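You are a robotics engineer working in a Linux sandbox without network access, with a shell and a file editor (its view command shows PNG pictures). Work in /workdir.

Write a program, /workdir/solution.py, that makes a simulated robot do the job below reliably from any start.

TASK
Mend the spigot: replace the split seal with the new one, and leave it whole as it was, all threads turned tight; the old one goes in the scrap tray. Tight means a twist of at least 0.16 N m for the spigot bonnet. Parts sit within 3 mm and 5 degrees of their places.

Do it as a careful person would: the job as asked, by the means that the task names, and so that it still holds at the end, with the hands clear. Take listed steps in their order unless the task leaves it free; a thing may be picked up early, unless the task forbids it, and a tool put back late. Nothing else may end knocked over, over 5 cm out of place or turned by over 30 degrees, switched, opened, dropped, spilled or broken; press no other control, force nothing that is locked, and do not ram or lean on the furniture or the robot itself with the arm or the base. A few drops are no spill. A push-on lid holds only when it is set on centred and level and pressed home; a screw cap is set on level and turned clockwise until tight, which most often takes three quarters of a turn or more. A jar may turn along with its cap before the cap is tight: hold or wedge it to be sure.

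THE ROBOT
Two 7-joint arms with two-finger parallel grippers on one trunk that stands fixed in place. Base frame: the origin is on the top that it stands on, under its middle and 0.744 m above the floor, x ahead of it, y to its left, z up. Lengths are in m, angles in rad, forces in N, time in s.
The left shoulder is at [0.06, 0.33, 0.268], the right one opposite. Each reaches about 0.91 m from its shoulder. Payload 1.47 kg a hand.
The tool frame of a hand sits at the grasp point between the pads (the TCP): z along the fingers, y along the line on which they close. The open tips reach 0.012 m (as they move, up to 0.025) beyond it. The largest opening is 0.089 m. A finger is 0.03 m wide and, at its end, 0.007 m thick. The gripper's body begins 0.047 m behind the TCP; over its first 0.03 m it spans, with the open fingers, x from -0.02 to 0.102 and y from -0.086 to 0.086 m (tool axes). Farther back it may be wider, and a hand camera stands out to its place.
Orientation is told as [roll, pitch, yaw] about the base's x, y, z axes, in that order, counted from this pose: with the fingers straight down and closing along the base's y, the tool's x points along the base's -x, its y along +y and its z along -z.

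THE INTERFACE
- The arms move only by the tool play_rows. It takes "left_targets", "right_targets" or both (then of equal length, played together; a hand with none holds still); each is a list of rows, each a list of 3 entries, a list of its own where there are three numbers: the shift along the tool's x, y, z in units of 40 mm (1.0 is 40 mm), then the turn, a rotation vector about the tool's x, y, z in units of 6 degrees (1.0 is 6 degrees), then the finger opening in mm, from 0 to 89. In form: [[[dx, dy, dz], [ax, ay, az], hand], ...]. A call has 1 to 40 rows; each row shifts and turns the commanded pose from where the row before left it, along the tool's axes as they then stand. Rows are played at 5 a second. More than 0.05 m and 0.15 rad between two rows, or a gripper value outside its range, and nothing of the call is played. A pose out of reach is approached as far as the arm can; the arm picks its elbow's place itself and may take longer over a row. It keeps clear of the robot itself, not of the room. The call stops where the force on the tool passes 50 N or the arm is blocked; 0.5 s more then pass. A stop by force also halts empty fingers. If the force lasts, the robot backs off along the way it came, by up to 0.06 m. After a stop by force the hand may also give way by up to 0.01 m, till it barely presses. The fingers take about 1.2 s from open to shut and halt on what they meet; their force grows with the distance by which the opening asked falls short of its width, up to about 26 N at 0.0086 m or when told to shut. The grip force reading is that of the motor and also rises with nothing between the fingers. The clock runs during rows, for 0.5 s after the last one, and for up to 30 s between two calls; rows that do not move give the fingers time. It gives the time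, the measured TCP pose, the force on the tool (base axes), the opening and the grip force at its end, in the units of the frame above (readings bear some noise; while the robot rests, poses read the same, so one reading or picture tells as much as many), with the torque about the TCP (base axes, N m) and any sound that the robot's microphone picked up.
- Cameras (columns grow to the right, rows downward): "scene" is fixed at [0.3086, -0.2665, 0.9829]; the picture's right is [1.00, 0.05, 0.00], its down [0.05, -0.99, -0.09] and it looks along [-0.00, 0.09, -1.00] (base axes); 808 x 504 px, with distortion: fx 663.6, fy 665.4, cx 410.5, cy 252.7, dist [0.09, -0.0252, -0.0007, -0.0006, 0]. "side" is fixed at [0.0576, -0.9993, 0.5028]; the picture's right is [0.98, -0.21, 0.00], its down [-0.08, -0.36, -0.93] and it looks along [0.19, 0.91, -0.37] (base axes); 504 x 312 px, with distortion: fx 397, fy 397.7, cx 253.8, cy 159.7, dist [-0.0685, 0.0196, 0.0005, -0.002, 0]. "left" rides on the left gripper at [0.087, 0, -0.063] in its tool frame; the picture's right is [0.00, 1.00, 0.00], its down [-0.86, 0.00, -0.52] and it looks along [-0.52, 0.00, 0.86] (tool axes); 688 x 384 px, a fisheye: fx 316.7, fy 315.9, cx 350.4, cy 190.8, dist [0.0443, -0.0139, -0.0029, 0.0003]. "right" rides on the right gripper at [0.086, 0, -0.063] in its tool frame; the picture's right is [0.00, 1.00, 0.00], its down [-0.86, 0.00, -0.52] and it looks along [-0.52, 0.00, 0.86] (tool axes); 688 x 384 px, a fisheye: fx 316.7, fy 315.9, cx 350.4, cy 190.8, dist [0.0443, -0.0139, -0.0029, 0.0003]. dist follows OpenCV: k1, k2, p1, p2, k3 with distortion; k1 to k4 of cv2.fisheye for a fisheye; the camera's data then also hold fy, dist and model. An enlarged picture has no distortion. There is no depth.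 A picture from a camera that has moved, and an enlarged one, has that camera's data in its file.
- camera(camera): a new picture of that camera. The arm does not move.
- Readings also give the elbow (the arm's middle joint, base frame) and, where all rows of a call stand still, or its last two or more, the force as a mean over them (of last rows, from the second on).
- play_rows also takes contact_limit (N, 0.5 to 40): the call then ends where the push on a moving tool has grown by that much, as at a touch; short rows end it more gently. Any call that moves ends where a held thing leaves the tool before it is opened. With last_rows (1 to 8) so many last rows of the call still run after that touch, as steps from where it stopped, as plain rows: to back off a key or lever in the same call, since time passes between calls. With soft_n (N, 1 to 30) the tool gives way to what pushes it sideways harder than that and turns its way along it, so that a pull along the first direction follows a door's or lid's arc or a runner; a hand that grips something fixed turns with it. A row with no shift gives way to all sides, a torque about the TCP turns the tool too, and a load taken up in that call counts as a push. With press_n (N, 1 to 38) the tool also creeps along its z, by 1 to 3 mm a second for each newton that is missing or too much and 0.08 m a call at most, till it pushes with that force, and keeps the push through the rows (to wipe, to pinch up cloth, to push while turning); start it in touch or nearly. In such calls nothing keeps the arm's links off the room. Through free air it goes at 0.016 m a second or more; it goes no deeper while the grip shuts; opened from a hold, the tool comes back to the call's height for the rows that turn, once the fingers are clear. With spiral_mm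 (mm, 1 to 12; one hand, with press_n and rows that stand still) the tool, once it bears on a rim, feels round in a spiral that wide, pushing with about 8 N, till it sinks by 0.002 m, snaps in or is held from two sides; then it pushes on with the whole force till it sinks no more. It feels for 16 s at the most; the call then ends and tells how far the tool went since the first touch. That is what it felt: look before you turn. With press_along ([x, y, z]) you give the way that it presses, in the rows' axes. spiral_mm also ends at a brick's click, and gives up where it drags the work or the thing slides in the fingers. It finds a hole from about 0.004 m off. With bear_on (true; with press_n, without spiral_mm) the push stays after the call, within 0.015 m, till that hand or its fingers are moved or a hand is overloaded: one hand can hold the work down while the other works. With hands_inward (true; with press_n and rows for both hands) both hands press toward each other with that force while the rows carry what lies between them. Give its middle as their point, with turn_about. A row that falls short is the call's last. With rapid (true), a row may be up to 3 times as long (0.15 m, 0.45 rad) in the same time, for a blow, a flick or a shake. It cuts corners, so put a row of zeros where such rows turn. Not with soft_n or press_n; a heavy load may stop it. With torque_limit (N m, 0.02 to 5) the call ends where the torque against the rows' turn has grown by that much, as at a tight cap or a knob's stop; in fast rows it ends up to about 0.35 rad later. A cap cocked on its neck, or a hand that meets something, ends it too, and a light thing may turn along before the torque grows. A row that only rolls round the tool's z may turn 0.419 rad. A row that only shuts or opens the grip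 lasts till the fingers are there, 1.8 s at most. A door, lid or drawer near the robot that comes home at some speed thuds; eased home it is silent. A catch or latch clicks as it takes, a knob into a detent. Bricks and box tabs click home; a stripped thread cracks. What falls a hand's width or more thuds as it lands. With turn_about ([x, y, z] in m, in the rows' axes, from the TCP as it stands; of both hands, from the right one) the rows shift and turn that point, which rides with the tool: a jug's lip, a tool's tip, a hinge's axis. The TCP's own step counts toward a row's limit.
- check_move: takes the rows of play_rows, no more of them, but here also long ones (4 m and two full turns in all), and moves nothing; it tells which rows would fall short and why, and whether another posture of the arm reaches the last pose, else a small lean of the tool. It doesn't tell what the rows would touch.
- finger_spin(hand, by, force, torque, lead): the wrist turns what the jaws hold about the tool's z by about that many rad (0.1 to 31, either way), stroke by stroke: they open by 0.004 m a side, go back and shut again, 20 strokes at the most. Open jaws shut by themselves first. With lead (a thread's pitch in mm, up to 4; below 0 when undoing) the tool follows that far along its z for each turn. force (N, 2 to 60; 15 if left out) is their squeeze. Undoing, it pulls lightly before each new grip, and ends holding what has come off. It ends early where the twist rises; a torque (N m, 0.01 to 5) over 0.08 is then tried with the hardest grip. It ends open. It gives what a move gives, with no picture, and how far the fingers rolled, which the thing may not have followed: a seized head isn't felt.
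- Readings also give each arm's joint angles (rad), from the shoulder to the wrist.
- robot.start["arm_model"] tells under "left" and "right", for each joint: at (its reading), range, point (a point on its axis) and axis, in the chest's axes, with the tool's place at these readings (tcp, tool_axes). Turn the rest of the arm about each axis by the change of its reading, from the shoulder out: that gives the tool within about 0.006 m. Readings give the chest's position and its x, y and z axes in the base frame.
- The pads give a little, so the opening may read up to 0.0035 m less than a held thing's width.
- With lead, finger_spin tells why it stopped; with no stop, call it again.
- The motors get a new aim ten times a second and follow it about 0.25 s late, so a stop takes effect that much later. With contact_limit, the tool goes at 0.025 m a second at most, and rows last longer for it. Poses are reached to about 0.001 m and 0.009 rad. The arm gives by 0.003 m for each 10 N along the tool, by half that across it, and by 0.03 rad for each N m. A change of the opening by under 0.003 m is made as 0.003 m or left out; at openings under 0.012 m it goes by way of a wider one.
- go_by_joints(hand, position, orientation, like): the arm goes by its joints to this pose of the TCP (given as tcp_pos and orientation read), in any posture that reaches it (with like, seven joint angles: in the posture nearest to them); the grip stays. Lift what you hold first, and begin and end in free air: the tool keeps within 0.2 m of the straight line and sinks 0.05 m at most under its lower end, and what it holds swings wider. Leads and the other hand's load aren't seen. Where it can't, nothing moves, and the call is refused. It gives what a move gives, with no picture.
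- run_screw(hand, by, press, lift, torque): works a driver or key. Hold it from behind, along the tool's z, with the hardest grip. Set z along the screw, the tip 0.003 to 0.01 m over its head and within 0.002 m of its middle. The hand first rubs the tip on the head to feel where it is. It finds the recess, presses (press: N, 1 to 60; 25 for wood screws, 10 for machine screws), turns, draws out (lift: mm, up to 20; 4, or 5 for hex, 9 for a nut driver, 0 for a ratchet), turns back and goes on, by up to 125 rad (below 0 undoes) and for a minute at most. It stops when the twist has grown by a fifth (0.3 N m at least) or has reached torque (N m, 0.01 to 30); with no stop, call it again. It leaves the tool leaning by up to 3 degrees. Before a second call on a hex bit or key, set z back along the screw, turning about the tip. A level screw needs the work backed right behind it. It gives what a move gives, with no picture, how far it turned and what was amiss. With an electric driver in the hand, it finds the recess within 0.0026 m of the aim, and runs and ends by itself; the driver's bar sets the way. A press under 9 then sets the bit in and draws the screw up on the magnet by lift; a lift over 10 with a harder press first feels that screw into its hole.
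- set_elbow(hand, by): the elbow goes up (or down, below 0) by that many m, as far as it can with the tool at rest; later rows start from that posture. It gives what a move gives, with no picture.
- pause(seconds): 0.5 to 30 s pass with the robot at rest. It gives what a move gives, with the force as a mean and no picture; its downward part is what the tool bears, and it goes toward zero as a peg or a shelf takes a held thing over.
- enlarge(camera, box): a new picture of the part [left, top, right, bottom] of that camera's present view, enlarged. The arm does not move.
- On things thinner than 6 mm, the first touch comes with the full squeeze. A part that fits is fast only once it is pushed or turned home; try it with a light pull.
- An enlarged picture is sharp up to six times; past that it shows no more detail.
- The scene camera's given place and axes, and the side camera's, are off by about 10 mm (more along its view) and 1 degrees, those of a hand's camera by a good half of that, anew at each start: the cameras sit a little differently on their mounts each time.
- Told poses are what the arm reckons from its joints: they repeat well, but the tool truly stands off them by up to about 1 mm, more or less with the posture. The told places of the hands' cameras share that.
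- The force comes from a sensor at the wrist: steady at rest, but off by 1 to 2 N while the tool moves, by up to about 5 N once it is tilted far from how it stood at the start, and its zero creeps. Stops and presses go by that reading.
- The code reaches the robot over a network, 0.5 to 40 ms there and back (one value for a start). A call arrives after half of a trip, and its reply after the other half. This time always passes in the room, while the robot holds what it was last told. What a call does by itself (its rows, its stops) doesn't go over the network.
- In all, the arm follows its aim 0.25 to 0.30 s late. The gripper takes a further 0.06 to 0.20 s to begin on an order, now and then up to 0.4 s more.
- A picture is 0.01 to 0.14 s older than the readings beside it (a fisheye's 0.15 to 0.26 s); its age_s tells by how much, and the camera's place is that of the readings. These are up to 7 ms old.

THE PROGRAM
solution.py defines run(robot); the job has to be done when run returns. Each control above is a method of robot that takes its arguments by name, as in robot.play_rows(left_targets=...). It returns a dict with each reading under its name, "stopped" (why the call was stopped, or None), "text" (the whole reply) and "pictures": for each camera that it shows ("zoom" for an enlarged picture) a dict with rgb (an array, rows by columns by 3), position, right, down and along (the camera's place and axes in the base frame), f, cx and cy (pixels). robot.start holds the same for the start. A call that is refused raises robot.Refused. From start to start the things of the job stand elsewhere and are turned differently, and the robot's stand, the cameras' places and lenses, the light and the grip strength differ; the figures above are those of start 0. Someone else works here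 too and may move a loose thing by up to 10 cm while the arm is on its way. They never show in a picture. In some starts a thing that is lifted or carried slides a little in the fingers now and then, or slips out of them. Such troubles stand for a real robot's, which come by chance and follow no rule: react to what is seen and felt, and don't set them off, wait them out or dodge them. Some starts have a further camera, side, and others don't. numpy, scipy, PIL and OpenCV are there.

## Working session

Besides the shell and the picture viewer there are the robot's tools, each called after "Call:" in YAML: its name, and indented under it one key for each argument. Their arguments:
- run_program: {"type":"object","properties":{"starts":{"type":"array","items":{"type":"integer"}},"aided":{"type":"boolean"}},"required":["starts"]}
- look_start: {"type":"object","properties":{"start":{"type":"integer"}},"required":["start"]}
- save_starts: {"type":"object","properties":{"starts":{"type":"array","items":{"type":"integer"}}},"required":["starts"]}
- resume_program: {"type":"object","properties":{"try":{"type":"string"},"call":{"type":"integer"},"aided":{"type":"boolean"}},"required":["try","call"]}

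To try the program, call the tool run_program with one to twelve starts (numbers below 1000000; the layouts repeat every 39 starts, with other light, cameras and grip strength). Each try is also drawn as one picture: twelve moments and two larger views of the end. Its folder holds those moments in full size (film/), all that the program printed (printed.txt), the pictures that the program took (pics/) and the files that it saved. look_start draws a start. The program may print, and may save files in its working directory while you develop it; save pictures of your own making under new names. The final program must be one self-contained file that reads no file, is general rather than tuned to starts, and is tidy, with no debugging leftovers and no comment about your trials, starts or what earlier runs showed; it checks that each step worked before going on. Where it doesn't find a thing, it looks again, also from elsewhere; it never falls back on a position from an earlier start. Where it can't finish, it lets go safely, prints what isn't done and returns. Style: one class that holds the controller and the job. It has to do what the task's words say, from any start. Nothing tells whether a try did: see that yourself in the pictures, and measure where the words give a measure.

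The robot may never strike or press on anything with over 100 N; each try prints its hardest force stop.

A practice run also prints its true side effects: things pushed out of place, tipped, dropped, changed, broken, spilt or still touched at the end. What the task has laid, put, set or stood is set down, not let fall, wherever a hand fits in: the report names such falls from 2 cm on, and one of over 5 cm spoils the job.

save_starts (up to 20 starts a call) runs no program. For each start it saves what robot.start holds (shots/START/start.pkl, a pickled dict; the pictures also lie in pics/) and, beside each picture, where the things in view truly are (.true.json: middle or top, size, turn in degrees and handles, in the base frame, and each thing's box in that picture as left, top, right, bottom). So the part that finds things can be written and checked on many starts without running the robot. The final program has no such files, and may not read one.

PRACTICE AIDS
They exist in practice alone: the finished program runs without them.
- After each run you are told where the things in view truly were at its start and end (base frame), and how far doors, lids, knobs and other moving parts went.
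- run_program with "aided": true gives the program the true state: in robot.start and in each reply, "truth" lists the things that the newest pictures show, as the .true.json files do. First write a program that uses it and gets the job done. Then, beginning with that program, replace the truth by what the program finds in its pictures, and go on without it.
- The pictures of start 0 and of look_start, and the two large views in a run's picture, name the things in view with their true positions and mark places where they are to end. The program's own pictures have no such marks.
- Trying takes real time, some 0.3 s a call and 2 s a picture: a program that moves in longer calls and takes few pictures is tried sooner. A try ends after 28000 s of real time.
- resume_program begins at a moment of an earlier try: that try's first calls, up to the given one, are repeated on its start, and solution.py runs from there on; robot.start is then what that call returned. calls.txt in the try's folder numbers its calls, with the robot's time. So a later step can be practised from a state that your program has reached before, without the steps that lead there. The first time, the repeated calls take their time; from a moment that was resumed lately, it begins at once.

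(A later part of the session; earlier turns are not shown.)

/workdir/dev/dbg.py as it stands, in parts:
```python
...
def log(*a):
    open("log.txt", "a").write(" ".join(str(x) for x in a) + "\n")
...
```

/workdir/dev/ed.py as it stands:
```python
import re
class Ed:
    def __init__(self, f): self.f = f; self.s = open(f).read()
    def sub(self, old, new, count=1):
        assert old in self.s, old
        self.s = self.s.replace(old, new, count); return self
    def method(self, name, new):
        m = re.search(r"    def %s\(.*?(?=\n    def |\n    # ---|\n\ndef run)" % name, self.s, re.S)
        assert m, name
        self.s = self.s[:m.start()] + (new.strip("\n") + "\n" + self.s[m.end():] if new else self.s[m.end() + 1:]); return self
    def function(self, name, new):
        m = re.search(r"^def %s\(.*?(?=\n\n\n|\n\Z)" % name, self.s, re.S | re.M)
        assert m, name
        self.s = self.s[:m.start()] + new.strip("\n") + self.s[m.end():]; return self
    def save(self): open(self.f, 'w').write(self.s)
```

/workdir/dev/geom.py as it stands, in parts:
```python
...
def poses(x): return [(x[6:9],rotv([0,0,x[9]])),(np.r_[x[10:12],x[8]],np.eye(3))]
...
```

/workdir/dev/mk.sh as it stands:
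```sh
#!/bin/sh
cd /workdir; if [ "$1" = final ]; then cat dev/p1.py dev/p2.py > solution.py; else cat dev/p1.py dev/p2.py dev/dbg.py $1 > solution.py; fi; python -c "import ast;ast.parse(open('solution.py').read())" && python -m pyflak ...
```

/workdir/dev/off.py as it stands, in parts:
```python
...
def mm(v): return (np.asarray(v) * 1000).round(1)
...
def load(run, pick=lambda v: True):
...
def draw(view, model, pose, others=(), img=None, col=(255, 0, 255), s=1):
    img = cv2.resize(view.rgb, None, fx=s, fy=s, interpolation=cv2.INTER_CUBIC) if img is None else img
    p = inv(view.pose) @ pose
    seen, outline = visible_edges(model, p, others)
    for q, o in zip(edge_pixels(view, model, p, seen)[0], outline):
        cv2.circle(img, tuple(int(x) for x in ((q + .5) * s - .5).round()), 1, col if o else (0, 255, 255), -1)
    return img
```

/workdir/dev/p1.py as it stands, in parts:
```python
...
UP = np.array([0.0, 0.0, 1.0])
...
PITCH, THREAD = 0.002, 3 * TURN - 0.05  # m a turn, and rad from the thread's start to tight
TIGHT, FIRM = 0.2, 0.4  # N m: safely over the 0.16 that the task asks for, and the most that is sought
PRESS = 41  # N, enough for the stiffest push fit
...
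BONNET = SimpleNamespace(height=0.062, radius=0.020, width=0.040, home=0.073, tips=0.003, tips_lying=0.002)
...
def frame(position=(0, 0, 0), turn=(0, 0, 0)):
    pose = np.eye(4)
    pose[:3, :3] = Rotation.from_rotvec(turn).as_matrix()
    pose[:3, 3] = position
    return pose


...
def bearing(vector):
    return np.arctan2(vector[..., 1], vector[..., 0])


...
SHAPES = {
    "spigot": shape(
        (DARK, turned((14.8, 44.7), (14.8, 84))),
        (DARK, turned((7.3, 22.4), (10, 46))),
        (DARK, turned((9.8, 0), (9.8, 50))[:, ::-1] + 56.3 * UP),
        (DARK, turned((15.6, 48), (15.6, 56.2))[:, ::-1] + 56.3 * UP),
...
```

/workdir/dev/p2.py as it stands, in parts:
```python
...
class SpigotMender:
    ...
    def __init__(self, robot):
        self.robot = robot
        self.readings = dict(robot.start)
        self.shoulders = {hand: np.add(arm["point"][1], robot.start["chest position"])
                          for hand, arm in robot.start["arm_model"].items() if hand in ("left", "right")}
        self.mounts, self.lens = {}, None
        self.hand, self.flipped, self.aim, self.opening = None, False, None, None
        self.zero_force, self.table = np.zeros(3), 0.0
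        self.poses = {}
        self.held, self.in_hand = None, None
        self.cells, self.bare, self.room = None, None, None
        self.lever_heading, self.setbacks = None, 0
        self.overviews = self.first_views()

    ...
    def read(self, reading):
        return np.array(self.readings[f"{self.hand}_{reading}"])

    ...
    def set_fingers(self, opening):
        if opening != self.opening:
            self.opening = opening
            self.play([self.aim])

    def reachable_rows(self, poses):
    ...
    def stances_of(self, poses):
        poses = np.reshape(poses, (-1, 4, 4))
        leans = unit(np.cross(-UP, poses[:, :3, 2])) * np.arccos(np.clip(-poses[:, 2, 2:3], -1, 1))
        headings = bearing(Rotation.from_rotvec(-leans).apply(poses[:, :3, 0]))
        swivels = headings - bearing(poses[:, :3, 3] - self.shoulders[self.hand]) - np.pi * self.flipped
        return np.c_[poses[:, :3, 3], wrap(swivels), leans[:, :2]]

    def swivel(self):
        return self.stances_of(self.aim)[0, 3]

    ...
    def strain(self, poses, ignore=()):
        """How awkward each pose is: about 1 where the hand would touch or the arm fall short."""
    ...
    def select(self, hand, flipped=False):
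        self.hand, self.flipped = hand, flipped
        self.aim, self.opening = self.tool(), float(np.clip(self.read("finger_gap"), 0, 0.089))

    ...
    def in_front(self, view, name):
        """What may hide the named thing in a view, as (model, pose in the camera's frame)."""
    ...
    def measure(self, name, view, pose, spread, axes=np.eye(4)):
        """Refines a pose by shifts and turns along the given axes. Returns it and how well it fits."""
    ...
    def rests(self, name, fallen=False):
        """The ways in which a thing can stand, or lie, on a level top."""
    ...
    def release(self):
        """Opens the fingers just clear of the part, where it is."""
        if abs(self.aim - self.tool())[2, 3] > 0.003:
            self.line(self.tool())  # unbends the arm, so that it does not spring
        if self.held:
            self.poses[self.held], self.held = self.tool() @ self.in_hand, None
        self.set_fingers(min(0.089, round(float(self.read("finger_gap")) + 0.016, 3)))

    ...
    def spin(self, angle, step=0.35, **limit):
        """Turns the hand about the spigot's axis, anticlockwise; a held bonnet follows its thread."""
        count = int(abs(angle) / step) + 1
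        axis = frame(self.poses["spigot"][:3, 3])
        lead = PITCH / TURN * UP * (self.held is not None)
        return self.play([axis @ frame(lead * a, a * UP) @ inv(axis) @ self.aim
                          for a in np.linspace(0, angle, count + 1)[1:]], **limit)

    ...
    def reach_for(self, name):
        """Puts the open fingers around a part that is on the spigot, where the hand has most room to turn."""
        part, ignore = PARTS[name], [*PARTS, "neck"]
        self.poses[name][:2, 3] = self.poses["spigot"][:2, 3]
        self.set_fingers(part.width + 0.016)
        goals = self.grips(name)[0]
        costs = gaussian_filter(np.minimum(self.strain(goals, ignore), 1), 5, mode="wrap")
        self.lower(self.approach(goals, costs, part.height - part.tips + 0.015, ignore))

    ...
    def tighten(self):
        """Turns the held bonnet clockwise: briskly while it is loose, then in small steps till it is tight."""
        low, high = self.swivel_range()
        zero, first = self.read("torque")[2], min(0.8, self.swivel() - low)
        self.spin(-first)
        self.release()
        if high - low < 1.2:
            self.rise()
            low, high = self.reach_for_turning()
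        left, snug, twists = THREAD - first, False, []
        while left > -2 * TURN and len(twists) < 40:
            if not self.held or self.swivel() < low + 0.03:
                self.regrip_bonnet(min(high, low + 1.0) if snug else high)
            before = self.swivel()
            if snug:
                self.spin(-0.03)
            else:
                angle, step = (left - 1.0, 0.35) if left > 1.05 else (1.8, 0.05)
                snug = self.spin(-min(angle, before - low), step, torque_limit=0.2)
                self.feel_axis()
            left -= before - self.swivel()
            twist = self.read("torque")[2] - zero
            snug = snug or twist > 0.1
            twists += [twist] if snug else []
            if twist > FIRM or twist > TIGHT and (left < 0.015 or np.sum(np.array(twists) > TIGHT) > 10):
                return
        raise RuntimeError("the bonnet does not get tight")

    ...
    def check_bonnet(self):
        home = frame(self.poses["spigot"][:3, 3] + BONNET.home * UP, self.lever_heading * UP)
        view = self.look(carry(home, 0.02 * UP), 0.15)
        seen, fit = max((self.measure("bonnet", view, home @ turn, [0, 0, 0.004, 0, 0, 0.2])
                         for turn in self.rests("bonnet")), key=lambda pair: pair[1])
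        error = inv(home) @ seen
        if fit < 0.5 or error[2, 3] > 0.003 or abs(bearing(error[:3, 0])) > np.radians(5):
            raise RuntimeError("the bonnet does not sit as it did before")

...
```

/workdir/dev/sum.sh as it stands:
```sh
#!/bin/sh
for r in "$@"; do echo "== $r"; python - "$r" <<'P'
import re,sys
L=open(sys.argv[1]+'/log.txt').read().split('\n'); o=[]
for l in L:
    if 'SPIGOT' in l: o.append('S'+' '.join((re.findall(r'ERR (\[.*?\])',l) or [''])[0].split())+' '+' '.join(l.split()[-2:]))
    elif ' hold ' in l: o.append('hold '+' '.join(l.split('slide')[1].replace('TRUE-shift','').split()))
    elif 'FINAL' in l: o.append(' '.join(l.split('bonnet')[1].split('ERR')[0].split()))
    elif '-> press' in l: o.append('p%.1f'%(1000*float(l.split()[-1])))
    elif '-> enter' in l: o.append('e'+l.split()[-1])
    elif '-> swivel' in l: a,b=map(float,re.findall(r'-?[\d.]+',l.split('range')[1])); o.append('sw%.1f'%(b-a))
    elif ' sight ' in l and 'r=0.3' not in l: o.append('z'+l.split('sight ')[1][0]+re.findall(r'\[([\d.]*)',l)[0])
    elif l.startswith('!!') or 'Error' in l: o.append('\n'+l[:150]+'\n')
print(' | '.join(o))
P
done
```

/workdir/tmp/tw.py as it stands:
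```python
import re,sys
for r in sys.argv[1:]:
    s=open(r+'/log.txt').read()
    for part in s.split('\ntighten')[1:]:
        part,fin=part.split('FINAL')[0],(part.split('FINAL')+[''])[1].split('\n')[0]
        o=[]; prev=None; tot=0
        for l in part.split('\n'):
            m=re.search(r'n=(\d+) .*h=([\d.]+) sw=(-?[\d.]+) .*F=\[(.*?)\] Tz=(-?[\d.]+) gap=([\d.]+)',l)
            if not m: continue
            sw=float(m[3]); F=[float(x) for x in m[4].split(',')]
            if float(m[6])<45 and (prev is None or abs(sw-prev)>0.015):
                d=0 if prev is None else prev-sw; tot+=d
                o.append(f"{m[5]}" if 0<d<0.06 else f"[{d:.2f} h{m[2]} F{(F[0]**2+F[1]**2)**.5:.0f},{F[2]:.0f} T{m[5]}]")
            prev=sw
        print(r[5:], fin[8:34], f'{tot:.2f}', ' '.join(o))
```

```bash
cd /workdir && cat dev/off.py; grep -n "FINAL\|SPIGOT" runs/027_start2[04]/log.txt | cut -c1-200; grep "axis" runs/027_start20/log.txt | tr -s ' \n' ' '
```

```text
"""Offline replay of a run's views."""
import glob, pickle, sys, os
import numpy as np, cv2
from PIL import Image
np.set_printoptions(precision=4, suppress=True, linewidth=200, legacy="1.25")
exec(open('/workdir/dev/p1.py').read() + open('/workdir/dev/p2.py').read())
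def mm(v): return (np.asarray(v) * 1000).round(1)
TN = {"bonnet": "spigot bonnet", "tray": "scrap tray"}
def load(run, pick=lambda v: True):
    d = pickle.load(open(run + '/dbg.pkl', 'rb'))
    files = sorted([f for f in glob.glob(run + '/pics/*.png') if not os.path.basename(f).startswith('000')], key=lambda f: int(os.path.basename(f).split('_')[0]))
    cache = 'tmp/keys_' + os.path.basename(run) + '.pkl'
    if not os.path.exists(cache):
        keys = {}
        for f in files:
            rgb = np.array(Image.open(f).convert('RGB')); keys[int(rgb.sum())] = f, table_colour(np.log(rgb.astype(np.float32) + 6))
        pickle.dump(keys, open(cache, 'wb'))
    keys = pickle.load(open(cache, 'rb')); green = None
    for v in d['views']:
        if v.get('key') not in keys: continue
        f, g = keys[v['key']]
        if v['pic'].get('model'): green = g
        if not pick(v): continue
        rgb = np.array(Image.open(f).convert('RGB'))
        view = make_view(dict(v['pic'], rgb=rgb), v['mount'], green); view.rgb = rgb; view.file = f
        view.fingers = (finger_shape(v['gap']), v['tool'])
        m = SpigotMender.__new__(SpigotMender)
        m.poses = dict(v['poses']); m.held = v['held']; m.in_hand = v['in_hand']; m.table = v['table']; m.hand = v['hand']; m.flipped = v.get('flipped')
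        m.tool = lambda v=v: v['tool']; m.look = lambda *a, view=view, **k: view; m.shoulders = d.get('shoulders')
        yield m, view, v
def draw(view, model, pose, others=(), img=None, col=(255, 0, 255), s=1):
    img = cv2.resize(view.rgb, None, fx=s, fy=s, interpolation=cv2.INTER_CUBIC) if img is None else img
    p = inv(view.pose) @ pose
    seen, outline = visible_edges(model, p, others)
    for q, o in zip(edge_pixels(view, model, p, seen)[0], outline):
        cv2.circle(img, tuple(int(x) for x in ((q + .5) * s - .5).round()), 1, col if o else (0, 255, 255), -1)
    return img
runs/027_start20/log.txt:12:   SPIGOT [ 245.7 -184.4   -1.5] ERR [-0.3  0.6  0.5] yaw 90 truetilt 0 mount [-0.1  0.3 -2.9] left False
runs/027_start20/log.txt:252:   #232 FINAL bonnet dz -1.3 dyaw 0.9 fit 0.41 ERR [ 0.4  0.4 -0.6] yaw 90 truetilt 0
runs/027_start20/log.txt:374:   #337 FINAL bonnet dz -1.1 dyaw 0.8 fit 0.77 ERR [ 0.1  0.4 -0.4] yaw 89 truetilt 0
runs/027_start24/log.txt:13:   SPIGOT [ 242.8 -144.7   -6.3] ERR [-0.2  0.3  0.7] yaw 90 truetilt 0 mount [ 1.   4.  -3.6] left False
runs/027_start24/log.txt:230:   #217 FINAL bonnet dz -0.1 dyaw 1.1 fit 0.66 ERR [-0.4  0.1  0.8] yaw 90 truetilt 0
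 axis [ 245.7 -184.4] axis [ 246. -184.5] axis [ 246. -184.5] axis [ 246.1 -184.6] axis [ 246.1 -184.5] axis [ 246.2 -184.5] axis [ 246.2 -184.4] axis [ 246.3 -184.4] axis [ 246.2 -184.6] axis [ 246.2 -184.8] axis [ 246.3 -184.7] axis [ 246.3 -184.6] axis [ 246.3 -184.6] axis [ 246.4 -184.6] axis [ 246.4 -184.6] axis [ 246.4 -184.7] axis [ 246.3 -184.6] axis [ 246.3 -184.6] axis [ 246.2 -184.5] axis [ 246.3 -184.4] axis [ 246.2 -184.4] axis [ 246.2 -184.5] axis [ 246.2 -184.5] axis [ 246.2 -184.5] axis [ 246.2 -184.5] axis [ 246.2 -184.6] axis [ 246.1 -184.7] axis [ 246.2 -184.6] axis [ 246.1 -184.6] 
```

```bash
cd /workdir && cat > tmp/t6.py <<'E'
exec(open('/workdir/dev/off.py').read())
import re
ims=[]
for run in sys.argv[1:]:
    L=open(run+'/log.txt').read()
    for n in map(int,re.findall(r'#(\d+) FINAL',L)):
        for m, view, v in load(run, lambda v: v['n']==n):
            t=v['truth']['spigot bonnet']
            home = frame(m.poses["spigot"][:3, 3] + BONNET.home * UP, np.radians(t['yaw']+90) * UP)
            o=[]
            for sp in ([0,0,0.004,0,0,0.2],[0.0005,0.0005,0.004,0,0,0.2],[0.002,0.002,0.004,0,0,0.2]):
                f=sorted((m.measure("bonnet", view, home @ turn, sp) for turn in m.rests("bonnet")), key=lambda p:-p[1])
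                e=inv(home)@f[0][0]
                wrong=[b for a,b in f if abs(bearing((inv(home)@a)[:3,0]))>0.087]
                o.append(f"{f[0][1]:.2f} ({wrong[0]:.2f}) {mm(e[:3,3])} {np.degrees(bearing(e[:3,0])):.1f}")
                if sp[0]==0 and f[0][1]<0.8:
                    img=draw(view,SHAPES['bonnet'],f[0][0],m.in_front(view,'bonnet'),s=1); ims.append(cv2.resize(img,(500,500),interpolation=cv2.INTER_AREA))
            print(run[5:],n,' | '.join(o))
if ims: Image.fromarray(np.hstack(ims[:3])).save('tmp/m.png')
E
python tmp/t6.py runs/027* runs/026* runs/025*
```

```text
027_start20 232 0.41 (0.35) [-0.   0.  -1.3] 0.5 | 0.90 (0.69) [-0.5  0.4 -0.4] -0.3 | 0.90 (0.69) [-0.6  0.3 -0.2] -0.3
027_start20 337 0.77 (0.57) [-0.  0. -1.] -0.6 | 0.93 (0.71) [-0.3  0.2 -0.4] -0.2 | 0.93 (0.72) [-0.5  0.1 -0.2] -0.2
027_start21 221 0.93 (0.69) [ 0.  -0.  -0.3] -0.8 | 0.93 (0.69) [-0.1 -0.  -0.2] -0.9 | 0.93 (0.68) [-0.1 -0.1 -0. ] -0.9
027_start23 232 0.93 (0.65) [-0.  -0.  -0.1] -0.5 | 0.95 (0.68) [-0.2 -0.   0.2] 0.4 | 0.96 (0.69) [-0.4 -0.   0.5] 0.4
027_start24 217 0.64 (0.59) [ 0.   0.  -0.1] -0.2 | 0.94 (0.58) [ 0.1  0.4 -0.2] -0.3 | 0.95 (0.62) [ 0.1  0.4 -0.3] 0.4
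027_start25 252 0.96 (0.69) [-0.  -0.  -0.3] -0.1 | 0.96 (0.68) [-0.1 -0.  -0.1] -0.3 | 0.96 (0.67) [-0.1 -0.1 -0. ] -0.4
027_start26 232 0.87 (0.62) [-0.   0.  -0.2] 0.1 | 0.95 (0.69) [ 0.   0.2 -0.2] 0.9 | 0.96 (0.67) [ 0.   0.3 -0.2] 1.0
026_start12 216 0.97 (0.71) [-0.  0. -0.] -0.2 | 0.96 (0.74) [-0.1  0.1  0. ] -0.1 | 0.96 (0.73) [-0.   0.1 -0. ] -0.1
026_start13 227 0.92 (0.68) [0.  0.  0.8] -1.2 | 0.94 (0.67) [0.2 0.2 0.4] -0.7 | 0.95 (0.66) [0.4 0.2 0.1] 0.0
026_start19 213 0.92 (0.66) [-0.   0.  -0.4] 0.1 | 0.96 (0.70) [-0.1  0.2 -0.3] -0.0 | 0.96 (0.71) [-0.1  0.2 -0.2] -0.0
026_start22 209 0.94 (0.64) [-0.  -0.   0.3] -0.0 | 0.94 (0.62) [ 0.1 -0.2  0.6] 0.1 | 0.94 (0.61) [ 0.1 -0.3  0.8] -0.0
025_start12 230 0.95 (0.67) [ 0.  -0.   0.4] 0.1 | 0.94 (0.66) [ 0.1 -0.1  0.5] -0.1 | 0.95 (0.66) [ 0.1 -0.1  0.6] -0.0
025_start12 341 0.96 (0.74) [-0.  -0.  -0.1] 0.4 | 0.96 (0.74) [ 0.  -0.  -0.2] 0.3 | 0.96 (0.74) [ 0.1 -0.1 -0.2] 0.3
025_start13 237 0.73 (0.57) [ 0.  0. -1.] -0.4 | 0.93 (0.65) [ 0.4  0.3 -0.4] -0.5 | 0.93 (0.65) [0.7 0.3 0.1] -0.5
025_start13 346 0.79 (0.57) [-0.   0.  -0.3] 0.6 | 0.95 (0.65) [ 0.2  0.3 -0.1] 0.9 | 0.94 (0.64) [0.3 0.3 0.2] 1.2
025_start13 455 0.84 (0.62) [-0.   0.   0.6] -1.2 | 0.95 (0.67) [0.  0.2 0.5] -1.1 | 0.95 (0.68) [0.2 0.3 0.1] 0.9
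025_start14 220 0.97 (0.72) [-0.   0.   0.3] 0.3 | 0.97 (0.74) [0.1 0.2 0.1] 0.0 | 0.96 (0.74) [ 0.2  0.2 -0.1] 0.2
025_start15 222 0.95 (0.73) [-0.   0.   0.4] -0.0 | 0.95 (0.73) [0.1 0.1 0.3] -0.5 | 0.94 (0.73) [ 0.3  0.2 -0. ] -0.2
025_start18 218 0.93 (0.69) [0.  0.  0.4] -0.6 | 0.91 (0.67) [0.2 0.1 0.1] -0.4 | 0.91 (0.66) [ 0.3  0.2 -0.2] -0.7
025_start6 286 0.86 (0.62) [ 0.  -0.  -0.2] 0.3 | 0.92 (0.64) [ 0.2 -0.1  0.1] -0.4 | 0.92 (0.66) [ 0.4 -0.   0.3] -0.5
```

View /workdir/tmp/m.png

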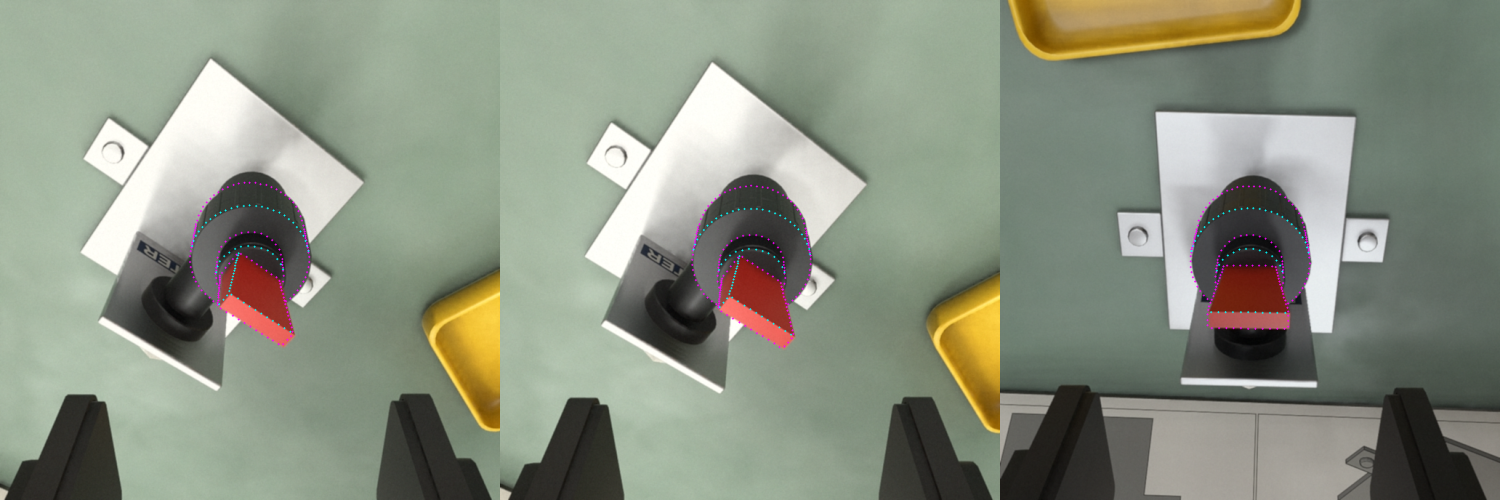

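```bash
cd /workdir && sed -i 's/home @ turn, \[0, 0, 0.004, 0, 0, 0.2\])/home @ turn, [0.001, 0.001, 0.004, 0, 0, 0.2])/' dev/p2.py && dev/mk.sh
```

```text
1436 solution.py
```

Call:
run_program:
  starts: [27,28,29,30,31,32]
  aided: true

```text
start 27: the program ran to its end; ended at 339 s after 235 calls; force stops 0; side effects: none; picture: runs/028_start27/film.png
truly, at the start (base frame, m): new seal middle [0.201, -0.278, 0.021], turned 38.0 degrees; spigot bonnet middle [0.231, -0.166, 0.103], turned -86.0 degrees; scrap tray top [0.157, -0.043, 0.003], turned 119.0 degrees; leaflet middle [0.465, -0.131, 0.132], turned -99.0 degrees; portion ring middle [0.379, 0.136, 0.006], turned -86.0 degrees; pump plunger middle [0.442, 0.226, 0.051], turned -86.0 degrees
truly, at the end (base frame, m): new seal middle [0.231, -0.166, 0.079], turned 45.0 degrees; spigot bonnet middle [0.231, -0.166, 0.103], turned -85.0 degrees; split seal middle [0.158, -0.043, 0.025], turned -86.0 degrees; scrap tray top [0.157, -0.043, 0.003], turned 119.0 degrees; scrap tray middle [0.157, -0.043, 0.01], turned -61.0 degrees; leaflet middle [0.465, -0.131, 0.132], turned -99.0 degrees; pump head middle [0.244, 0.186, 0.014], turned 4.0 degrees; portion ring middle [0.379, 0.136, 0.006], turned -86.0 degrees; collar nut middle [0.343, 0.213, 0.011], turned -86.0 degrees
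The spigot is mended.

start 28: the program ran to its end; ended at 626 s after 396 calls; force stops 0; side effects: none; picture: runs/028_start28/film.png
truly, at the start (base frame, m): new seal middle [0.124, -0.19, 0.019], turned -34.0 degrees; spigot bonnet middle [0.206, -0.243, 0.101], turned -96.0 degrees; scrap tray top [0.185, -0.092, 0.002], turned 98.0 degrees; pump plunger middle [0.482, 0.106, 0.05], turned -96.0 degrees; portion ring middle [0.404, 0.029, 0.005], turned -96.0 degrees; leaflet middle [0.419, -0.244, 0.13], turned -98.0 degrees; collar nut middle [0.382, 0.111, 0.009], turned -96.0 degrees; pump head middle [0.281, 0.101, 0.013], turned -6.0 degrees; syrup server middle [0.405, 0.24, 0.048], turned -96.0 degrees; leaflet middle [0.692, 0.211, 0.13], turned -96.0 degrees; scrap tray middle [0.185, -0.092, 0.009], turned -82.0 degrees; valve ball middle [0.278, 0.232, 0.011], turned -96.0 degrees
truly, at the end (base frame, m): spigot bonnet middle [0.206, -0.243, 0.101], turned -94.0 degrees; split seal middle [0.187, -0.092, 0.023], turned -103.0 degrees; scrap tray top [0.185, -0.092, 0.002], turned 98.0 degrees; scrap tray middle [0.185, -0.092, 0.009], turned -82.0 degrees; leaflet middle [0.419, -0.244, 0.13], turned -98.0 degrees; pump head middle [0.281, 0.101, 0.013], turned -6.0 degrees; portion ring middle [0.404, 0.029, 0.005], turned -96.0 degrees; collar nut middle [0.382, 0.111, 0.009], turned -96.0 degrees; pump plunger middle [0.482, 0.106, 0.05], turned -96.0 degrees; valve ball middle [0.278, 0.232, 0.011], turned -96.0 degrees
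Trouble: the bonnet does not sit as it did before
The spigot is mended.

start 29: the program ran to its end; ended at 501 s after 342 calls; force stops 0; side effects: none; picture: runs/028_start29/film.png
truly, at the start (base frame, m): new seal middle [0.119, -0.159, 0.02], turned -130.0 degrees; spigot bonnet middle [0.168, -0.202, 0.102], turned -101.0 degrees; scrap tray top [0.195, -0.049, 0.003], turned 113.0 degrees; leaflet middle [0.526, -0.236, 0.131], turned -113.0 degrees; portion ring middle [0.39, 0.05, 0.006], turned -101.0 degrees; pump plunger middle [0.475, 0.121, 0.051], turned -101.0 degrees; collar nut middle [0.376, 0.135, 0.01], turned -101.0 degrees; scrap tray middle [0.195, -0.049, 0.01], turned -67.0 degrees; pump head middle [0.274, 0.134, 0.014], turned -11.0 degrees; syrup server middle [0.41, 0.26, 0.049], turned -101.0 degrees
truly, at the end (base frame, m): new seal middle [0.168, -0.203, 0.078], turned -123.0 degrees; spigot bonnet middle [0.168, -0.202, 0.102], turned -99.0 degrees; split seal middle [0.197, -0.05, 0.024], turned -100.0 degrees; scrap tray top [0.195, -0.049, 0.003], turned 113.0 degrees; scrap tray middle [0.195, -0.049, 0.01], turned -67.0 degrees; pump head middle [0.274, 0.134, 0.014], turned -11.0 degrees; portion ring middle [0.39, 0.05, 0.006], turned -101.0 degrees; collar nut middle [0.376, 0.135, 0.01], turned -101.0 degrees; pump plunger middle [0.475, 0.121, 0.051], turned -101.0 degrees; leaflet middle [0.526, -0.236, 0.131], turned -113.0 degrees; valve ball middle [0.283, 0.264, 0.012], turned -101.0 degrees
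The spigot is mended.

start 30: the program ran to its end; ended at 319 s after 217 calls; force stops 0; side effects: none; picture: runs/028_start30/film.png
truly, at the start (base frame, m): new seal middle [0.197, -0.461, 0.02], turned 109.0 degrees; spigot bonnet middle [0.29, -0.38, 0.102], turned -77.0 degrees; scrap tray top [0.337, -0.219, 0.003], turned 80.0 degrees; pump plunger middle [0.436, 0.041, 0.051], turned -77.0 degrees; portion ring middle [0.388, -0.058, 0.006], turned -77.0 degrees; collar nut middle [0.34, 0.013, 0.01], turned -77.0 degrees; pump head middle [0.247, -0.03, 0.014], turned 13.0 degrees; scrap tray middle [0.337, -0.219, 0.01], turned -100.0 degrees; leaflet middle [0.583, -0.264, 0.131], turned -76.0 degrees; syrup server middle [0.32, 0.141, 0.049], turned -77.0 degrees; valve ball middle [0.203, 0.093, 0.012], turned -77.0 degrees; ball rest middle [0.198, 0.113, 0.003], turned -77.0 degrees; valve ball middle [0.194, 0.132, 0.012], turned -77.0 degrees; leaflet middle [0.601, 0.208, 0.131], turned -77.0 degrees
truly, at the end (base frame, m): new seal middle [0.29, -0.38, 0.078], turned 138.0 degrees; spigot bonnet middle [0.29, -0.38, 0.102], turned -76.0 degrees; split seal middle [0.335, -0.219, 0.024], turned -48.0 degrees; scrap tray top [0.337, -0.219, 0.003], turned 80.0 degrees; scrap tray middle [0.337, -0.219, 0.01], turned -100.0 degrees; leaflet middle [0.583, -0.264, 0.131], turned -76.0 degrees; portion ring middle [0.388, -0.058, 0.006], turned -77.0 degrees; pump cylinder middle [0.368, 0.286, 0.05], turned -77.0 degrees; pump head middle [0.247, -0.03, 0.014], turned 13.0 degrees; collar nut middle [0.34, 0.013, 0.01], turned -77.0 degrees; pump spring middle [0.341, 0.357, 0.021], turned -77.0 degrees;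 pump plunger middle [0.436, 0.041, 0.051], turned -77.0 degrees; leaflet middle [0.601, 0.208, 0.131], turned -77.0 degrees; syrup server middle [0.32, 0.141, 0.049], turned -77.0 degrees; server lid middle [0.223, 0.288, 0.014], turned -77.0 degrees; valve ball middle [0.203, 0.093, 0.012], turned -77.0 degrees
The spigot is mended.

start 31: the program ran to its end; ended at 339 s after 238 calls; force stops 0; side effects: none; picture: runs/028_start31/film.png
truly, at the start (base frame, m): new seal middle [0.315, -0.287, 0.02], turned -106.0 degrees; spigot bonnet middle [0.23, -0.175, 0.102], turned -83.0 degrees; scrap tray top [0.18, -0.054, 0.002], turned 123.0 degrees; leaflet middle [0.449, -0.143, 0.131], turned -81.0 degrees; portion ring middle [0.361, 0.135, 0.005], turned -83.0 degrees; pump plunger middle [0.419, 0.228, 0.05], turned -83.0 degrees; collar nut middle [0.321, 0.21, 0.01], turned -83.0 degrees
truly, at the end (base frame, m): spigot bonnet middle [0.23, -0.175, 0.102], turned -80.0 degrees; split seal middle [0.181, -0.054, 0.024], turned -83.0 degrees; scrap tray top [0.18, -0.054, 0.002], turned 123.0 degrees; scrap tray middle [0.18, -0.054, 0.009], turned -57.0 degrees; leaflet middle [0.449, -0.143, 0.131], turned -81.0 degrees; pump head middle [0.224, 0.177, 0.013], turned 7.0 degrees; portion ring middle [0.361, 0.135, 0.005], turned -83.0 degrees; collar nut middle [0.321, 0.21, 0.01], turned -83.0 degrees
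Trouble: the new seal slipped out of the fingers
The spigot is mended.

start 32: the program ran to its end; ended at 363 s after 258 calls; force stops 0; side effects: none; picture: runs/028_start32/film.png
truly, at the start (base frame, m): new seal middle [0.558, -0.582, 0.019], turned -75.0 degrees; spigot bonnet middle [0.441, -0.46, 0.101], turned -52.0 degrees; scrap tray top [0.395, -0.304, 0.001], turned 125.0 degrees; pump plunger middle [0.396, -0.017, 0.049], turned -52.0 degrees; leaflet middle [0.475, 0.205, 0.13], turned -52.0 degrees; portion ring middle [0.394, -0.127, 0.004], turned -52.0 degrees; collar nut middle [0.321, -0.083, 0.009], turned -52.0 degrees; syrup server middle [0.248, 0.026, 0.047], turned -52.0 degrees; scrap tray middle [0.395, -0.304, 0.008], turned -55.0 degrees; leaflet middle [0.63, -0.257, 0.13], turned -52.0 degrees; pump head middle [0.255, -0.16, 0.012], turned 38.0 degrees; pump cylinder middle [0.23, 0.177, 0.048], turned -52.0 degrees; valve ball middle [0.162, -0.068, 0.01], turned -52.0 degrees; ball rest middle [0.15, -0.052, 0.001], turned -52.0 degrees; valve ball middle [0.138, -0.036, 0.01], turned -52.0 degrees
truly, at the end (base frame, m): new seal middle [0.441, -0.459, 0.077], turned -53.0 degrees; spigot bonnet middle [0.441, -0.46, 0.101], turned -51.0 degrees; split seal middle [0.395, -0.304, 0.012], turned -62.0 degrees; scrap tray top [0.395, -0.304, 0.001], turned 125.0 degrees; scrap tray middle [0.395, -0.304, 0.008], turned -55.0 degrees; leaflet middle [0.63, -0.257, 0.13], turned -52.0 degrees; portion ring middle [0.394, -0.127, 0.004], turned -52.0 degrees; leaflet middle [0.475, 0.205, 0.13], turned -52.0 degrees; pump head middle [0.255, -0.16, 0.012], turned 38.0 degrees; collar nut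 middle [0.321, -0.083, 0.009], turned -52.0 degrees; pump plunger middle [0.396, -0.017, 0.049], turned -52.0 degrees; pump cylinder middle [0.23, 0.177, 0.048], turned -52.0 degrees; pump spring middle [0.176, 0.23, 0.019], turned -52.0 degrees; valve ball middle [0.162, -0.068, 0.01], turned -52.0 degrees; syrup server middle [0.248, 0.026, 0.047], turned -52.0 degrees
Trouble: the split seal slipped out of the fingers
Trouble: the bonnet is no longer where it was
The spigot is mended.
```

```bash
cd /workdir && dev/sum.sh runs/028*
```

```text
== runs/028_start27
S[ 1.3 -0.1 0.7] left False | zn0.77 | sw4.8 | p0.0 | zt0.9 | p-0.2 | zt0.8 | zt0.89 | zt0.74 | zn0.81 | zn0.76 | hold 0.0 [-0. 0.2 0.4] tilt 0 | e57.6 | p-0.4 | zb0.93 | zb0.99 | hold 2.7 [1.7 0.5 3.4] tilt 1 | e78.5 | sw4.8 | dz -0.4 dyaw 1.1 fit 0.92 | zt0.97
== runs/028_start28
S[ 0.5 -0.3 1. ] left False | zn0.92 | sw3.1 | p0.1 | zt0.95 | p-0.1 | zt0.89 | zt0.89 | zt0.9 | zn0.87 | zn0.8 | zn0.9 | hold 0.0 [-0.4 -0.5 0. ] tilt 0 | e57.8 | p0.0 | zb0.89 | zb0.99 | hold -0.0 [ 1. -0.5 -0.3] tilt 1 | e78.7 | sw3.0 | dz 0.1 dyaw -5.0 fit 0.93 | 
!! screw_on_bonnet the bonnet does not sit as it did before
 | sw3.1 | zb0.94 | zb0.89 | hold -0.0 [ 0.3 -0.7 0.3] tilt 0 | e78.4 | sw3.0 | dz -0.1 dyaw 1.6 fit 0.87 | zt0.97
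== runs/028_start29
S[ 0.4 -0.3 0.5] left False | zn0.91 | sw2.6 | p0.1 | zt0.88 | p-0.2 | zt0.77 | zt0.9 | zt0.78 | zn0.84 | zn0.91 | hold -0.0 [ 0.6 0. -0.5] tilt 1 | e78.8 | p-0.3 | zb0.97 | zb0.96 | hold -0.0 [ 0.1 -0.3 -0.4] tilt 0 | e78.6 | sw0.8 | sw0.9 | dz 0.2 dyaw 1.0 fit 0.96 | zt0.98
== runs/028_start30
S[-0.6 0.3 0.4] right True | zn0.87 | sw4.8 | p0.5 | zt0.78 | p-0.3 | zt0.93 | zt0.8 | zt0.98 | zn0.9 | zn0.87 | hold -0.0 [ 0.1 0.4 -0.6] tilt 1 | e73.6 | p-0.6 | zb0.89 | zb0.96 | hold -0.0 [0.1 0.1 0.7] tilt 0 | e78.2 | sw4.7 | dz 0.6 dyaw 0.1 fit 0.93 | zt0.9
== runs/028_start31
S[1.1 0. 1. ] left False | zn0.97 | sw4.8 | p-0.1 | zt0.76 | p-0.1 | zt0.77 | zt0.84 | zt0.76 | zn0.88 | zn0.87 | 
!! pick_up the new seal slipped out of the fingers
 | 
!! seat_new_seal the new seal slipped out of the fingers
 | zn0.83 | zn0.86 | hold -0.0 [-0.3 -0.9 0.5] tilt 1 | e77.5 | p-0.2 | zb0.97 | zb0.95 | hold 0.0 [1.1 0.8 1.2] tilt 0 | e78.8 | sw4.8 | dz 0.0 dyaw 2.9 fit 0.93 | zt0.98
== runs/028_start32
S[-0.4 0.3 -0.1] right False | zn0.91 | sw4.7 | p0.6 | zt0.96 | p-0.1 | 
!! locate the split seal slipped out of the fingers
 | 
!! put_in_tray the split seal slipped out of the fingers
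 | 
!! scrap_split_seal the split seal slipped out of the fingers
 | zt0.8 | zs0.6 | zs0.76 | zt0.82 | zt0.69 | zt0.94 | zn0.74 | zn0.83 | hold -0.0 [-0.3 0.1 -0.5] tilt 0 | e78.4 | p-0.3 | zb0.94 | zb0.0 | 
!! pick_up the bonnet is no longer where it was
 | 
!! screw_on_bonnet the bonnet is no longer where it was
 | zb0.96 | zb0.95 | hold -0.0 [ 0.1 0. -0.6] tilt 0 | e78.6 | sw4.8 | dz -0.1 dyaw 1.0 fit 0.94 | zt0.97
```

```bash
cd /workdir && python tmp/tw.py runs/028_start2[89] runs/028_start31; grep -n -A4 '^swivel_range' runs/028_start29/log.txt | cut -c1-230; grep -n -B4 '^swivel_range' runs/028_start29/log.txt | cut -c1-230
```

```text
028_start28 dz 0.1 dyaw -5.0 fit 0.93  18.10 [0.00 h105.5 F1,3 T-0.01] [3.00 h104.5 F4,1 T0.02] [3.00 h103.2 F3,2 T0.02] [2.99 h102.5 F1,0 T-0.04] [3.00 h101.3 F1,0 T-0.02] [2.99 h100.4 F1,0 T-0.04] [2.00 h99.7 F0,-0 T-0.04] [1.01 h99.3 F1,0 T0.14] 0.15 0.16 0.19 0.21
028_start28 dz -0.1 dyaw 1.6 fit 0.87  17.97 [0.00 h105.7 F1,4 T0.04] [3.00 h104.4 F4,2 T0.03] [3.00 h103.0 F1,0 T-0.04] [2.99 h102.5 F1,0 T-0.02] [2.99 h102.0 F1,1 T-0.04] [3.01 h100.2 F3,2 T0.03] [1.99 h100.1 F1,1 T-0.04] [0.83 h99.8 F2,1 T-0.2] 0.21 0.22 0.23 0.2 0.21 0.3
028_start29 dz 0.2 dyaw 1.0 fit 0.96 E 18.16 [0.00 h106.1 F2,4 T0.04] [0.89 h105.2 F0,0 T-0.03] [0.90 h105.2 F1,-0 T-0.03] [0.91 h104.9 F1,-0 T-0.04] [0.89 h104.1 F1,0 T-0.03] [0.91 h103.8 F3,1 T0.04] [0.89 h103.1 F0,0 T-0.03] [0.91 h103.2 F0,0 T0.0] [0.90 h102.8 F0,-0 T-0.02] [0.91 h102.9 F0,0 T-0.02] [0.90 h102.9 F1,0 T0.01] [0.90 h101.9 F0,-0 T-0.01] [0.90 h101.7 F1,0 T-0.02] [0.90 h101.5 F4,0 T0.04] [0.90 h100.9 F1,0 T0.0] [0.90 h100.5 F0,0 T-0.03] [0.89 h100.6 F0,-0 T-0.01] [0.89 h100.2 F0,0 T-0.03] [0.90 h100.3 F0,0 T-0.03] [0.90 h100.2 F0,0 T-0.04] [0.10 h99.9 F1,0 T0.02] [0.80 h99.4 F0,0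 T0.14] 0.2 0.18 0.16 0.23 0.28 0.28
028_start31 dz 0.0 dyaw 2.9 fit 0.93 E 17.99 [0.00 h106.4 F2,4 T0.05] [4.81 h103.7 F1,0 T-0.03] [4.80 h102.2 F1,0 T-0.03] [4.80 h101.6 F1,-0 T-0.03] [2.60 h100.6 F1,0 T0.04] [0.91 h100.3 F1,0 T-0.17] 0.25 0.26 0.27
27:swivel_range
28-   #32 check left hand would fall short: row 13.. (row 13: the arm would meet the other arm; short by 0.0 m and 0.052 rad; another posture of the arm reaches the last pose)
29-   -> swivel_range [-0.1743  2.3757]
30-   #34 t=41.1 n=6  xy=[ 168.6 -202.7] h=100.1 sw=-0.18 ln=0.00 F=[-0.1, 0.0, 0.1] Tz=0.0 gap=55.9 gf=0.0 
31-   #35 t=42.3 n=3  xy=[ 168.5 -202.8] h=100.2 sw=-0.18 ln=0.00 F=[0.0, 0.1, -0.1] Tz=0.0 gap=55.9 gf=0.1 
--
228:swivel_range
229-   #211 check left hand would fall short: row 5.. (row 5: the arm would meet the other arm; short by 0.0 m and 0.14 rad; another posture of the arm reaches the last pose)
230-   -> swivel_range [-2.354 -1.604]
231-   #212 t=307.5 n=4  xy=[ 168.5 -202.2] h=106.1 sw=-2.35 ln=0.00 F=[-0.3, 1.9, 4.3] Tz=0.04 gap=38.4 gf=27.1 
232-   #213 t=309.5 n=3  xy=[ 168.5 -202.2] h=106.1 sw=-2.35 ln=0.00 F=[-0.7, 0.0, 0.0] Tz=0.01 gap=54.0 gf=0.1 
--
237:swivel_range
238-   #221 check left hand would fall short: row 6.. (row 6: the arm would meet the other arm; short by 0.0 m and 0.087 rad; another posture of the arm reaches the last pose)
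239-   -> swivel_range [-2.4134 -1.5134]
240-   #222 t=320.1 n=4  xy=[ 168.4 -202.8] h=105.6 sw=-1.52 ln=0.00 F=[-0.2, 0.1, -0.1] Tz=0.0 gap=57.1 gf=0.2 
241-   #223 t=321.3 n=3  xy=[ 168.3 -202.8] h=105.6 sw=-1.52 ln=0.00 F=[-0.6, 0.0, -0.2] Tz=0.01 gap=57.1 gf=0.0 
23-   -> shows_on_spigot 1.0
24-unscrew
25-   #30 t=35.2 n=12  xy=[ 168.3 -203.2] h=174.2 sw=1.18 ln=0.00 F=[0.2, -0.2, -0.2] Tz=-0.01 gap=55.9 gf=0.1 
26-   #31 t=39.2 n=17 {'contact_limit': 6} xy=[ 168.1 -202.6] h=100.6 sw=1.17 ln=0.00 F=[0.1, 0.0, 0.0] Tz=0.0 gap=55.9 gf=0.0 
27:swivel_range
--
224-   #208 t=304.8 n=3  xy=[ 168.5 -202.1] h=106.3 sw=-1.75 ln=0.00 F=[-0.4, 1.0, 2.5] Tz=0.04 gap=38.4 gf=28.4 
225-   #209 t=306.0 n=3  xy=[ 168.5 -202.1] h=106.3 sw=-1.75 ln=0.00 F=[-0.8, 1.9, 4.6] Tz=0.03 gap=38.4 gf=27.9 
226-   -> enter foot 78.6
227-tighten
228:swivel_range
--
233-   #215 t=311.6 n=7  xy=[ 167.9 -202. ] h=175.0 sw=-2.35 ln=0.00 F=[-0.4, 0.4, -0.3] Tz=0.01 gap=54.0 gf=0.0 
234-   #216 t=312.8 n=3  xy=[ 167.9 -202. ] h=174.9 sw=-2.35 ln=0.00 F=[-0.4, 0.1, -0.2] Tz=0.0 gap=57.1 gf=0.2 
235-   #218 t=314.6 n=6  xy=[ 168.1 -202.7] h=179.3 sw=-1.96 ln=0.00 F=[-0.5, 0.3, -0.2] Tz=0.0 gap=56.9 gf=0.2 
236-   #219 t=318.6 n=17 {'contact_limit': 6} xy=[ 168.1 -202.9] h=106.0 sw=-1.96 ln=0.00 F=[-0.5, 0.3, -0.2] Tz=0.01 gap=57.1 gf=0.1 
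237:swivel_range
```

View /workdir/runs/028_start29/film.png

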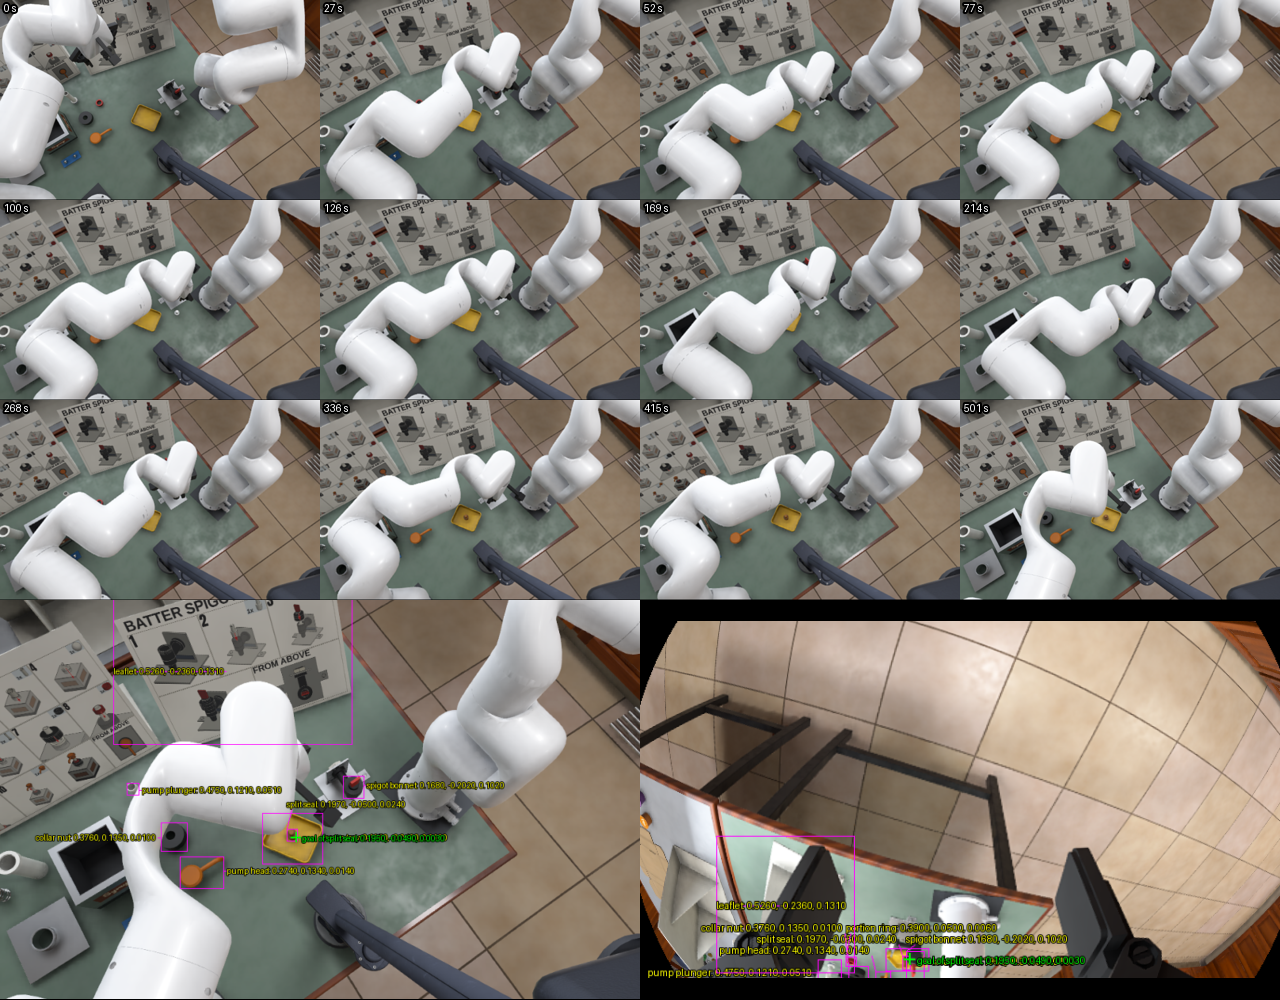

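```bash
cd /workdir && cat > tmp/e.py <<'E'
import sys; sys.path.insert(0,'dev')
from ed import Ed
Ed('dev/p1.py').sub("TIGHT, FIRM = 0.2, 0.4", "TIGHT, FIRM = 0.235, 0.4").save()
e=Ed('dev/p2.py')
e.sub('''        zero, first = self.read("torque")[2], min(0.8, self.swivel() - low)
        self.spin(-first)
        self.release()
''','''        first = min(0.8, self.swivel() - low)
        self.spin(-first)
        self.release()
''')
e.sub('''        left, snug, twists = THREAD - first, False, []
''','''        zero, left, snug, twists = self.read("torque")[2], THREAD - first, False, []
''')
e.sub('''        self.lever_heading, self.setbacks = None, 0
''','''        self.lever_heading, self.widest_range, self.setbacks = None, (0, 0), 0
''')
e.sub('''        self.opening = opening
        return ends
''','''        self.opening, self.widest_range = opening, max(self.widest_range, ends, key=np.ptp)
        return ends
''')
e.sub('''        costs = gaussian_filter(np.minimum(self.strain(goals, ignore), 1), 5, mode="wrap")
''','''        swivels = self.stances_of(goals)[:, 3]
        costs = np.minimum(self.strain(goals, ignore), 1) + 0.15 * (np.clip(swivels, *self.widest_range) != swivels)
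        costs = gaussian_filter(costs, 5, mode="wrap")
''')
e.sub('''        self.hand, self.flipped = hand, flipped
        self.aim, self.opening''','''        self.hand, self.flipped, self.widest_range = hand, flipped, (0, 0)
        self.aim, self.opening''')
e.sub("> np.radians(5):", "> np.radians(4):")
e.save()
E
python tmp/e.py && dev/mk.sh
```

```text
1438 solution.py
```

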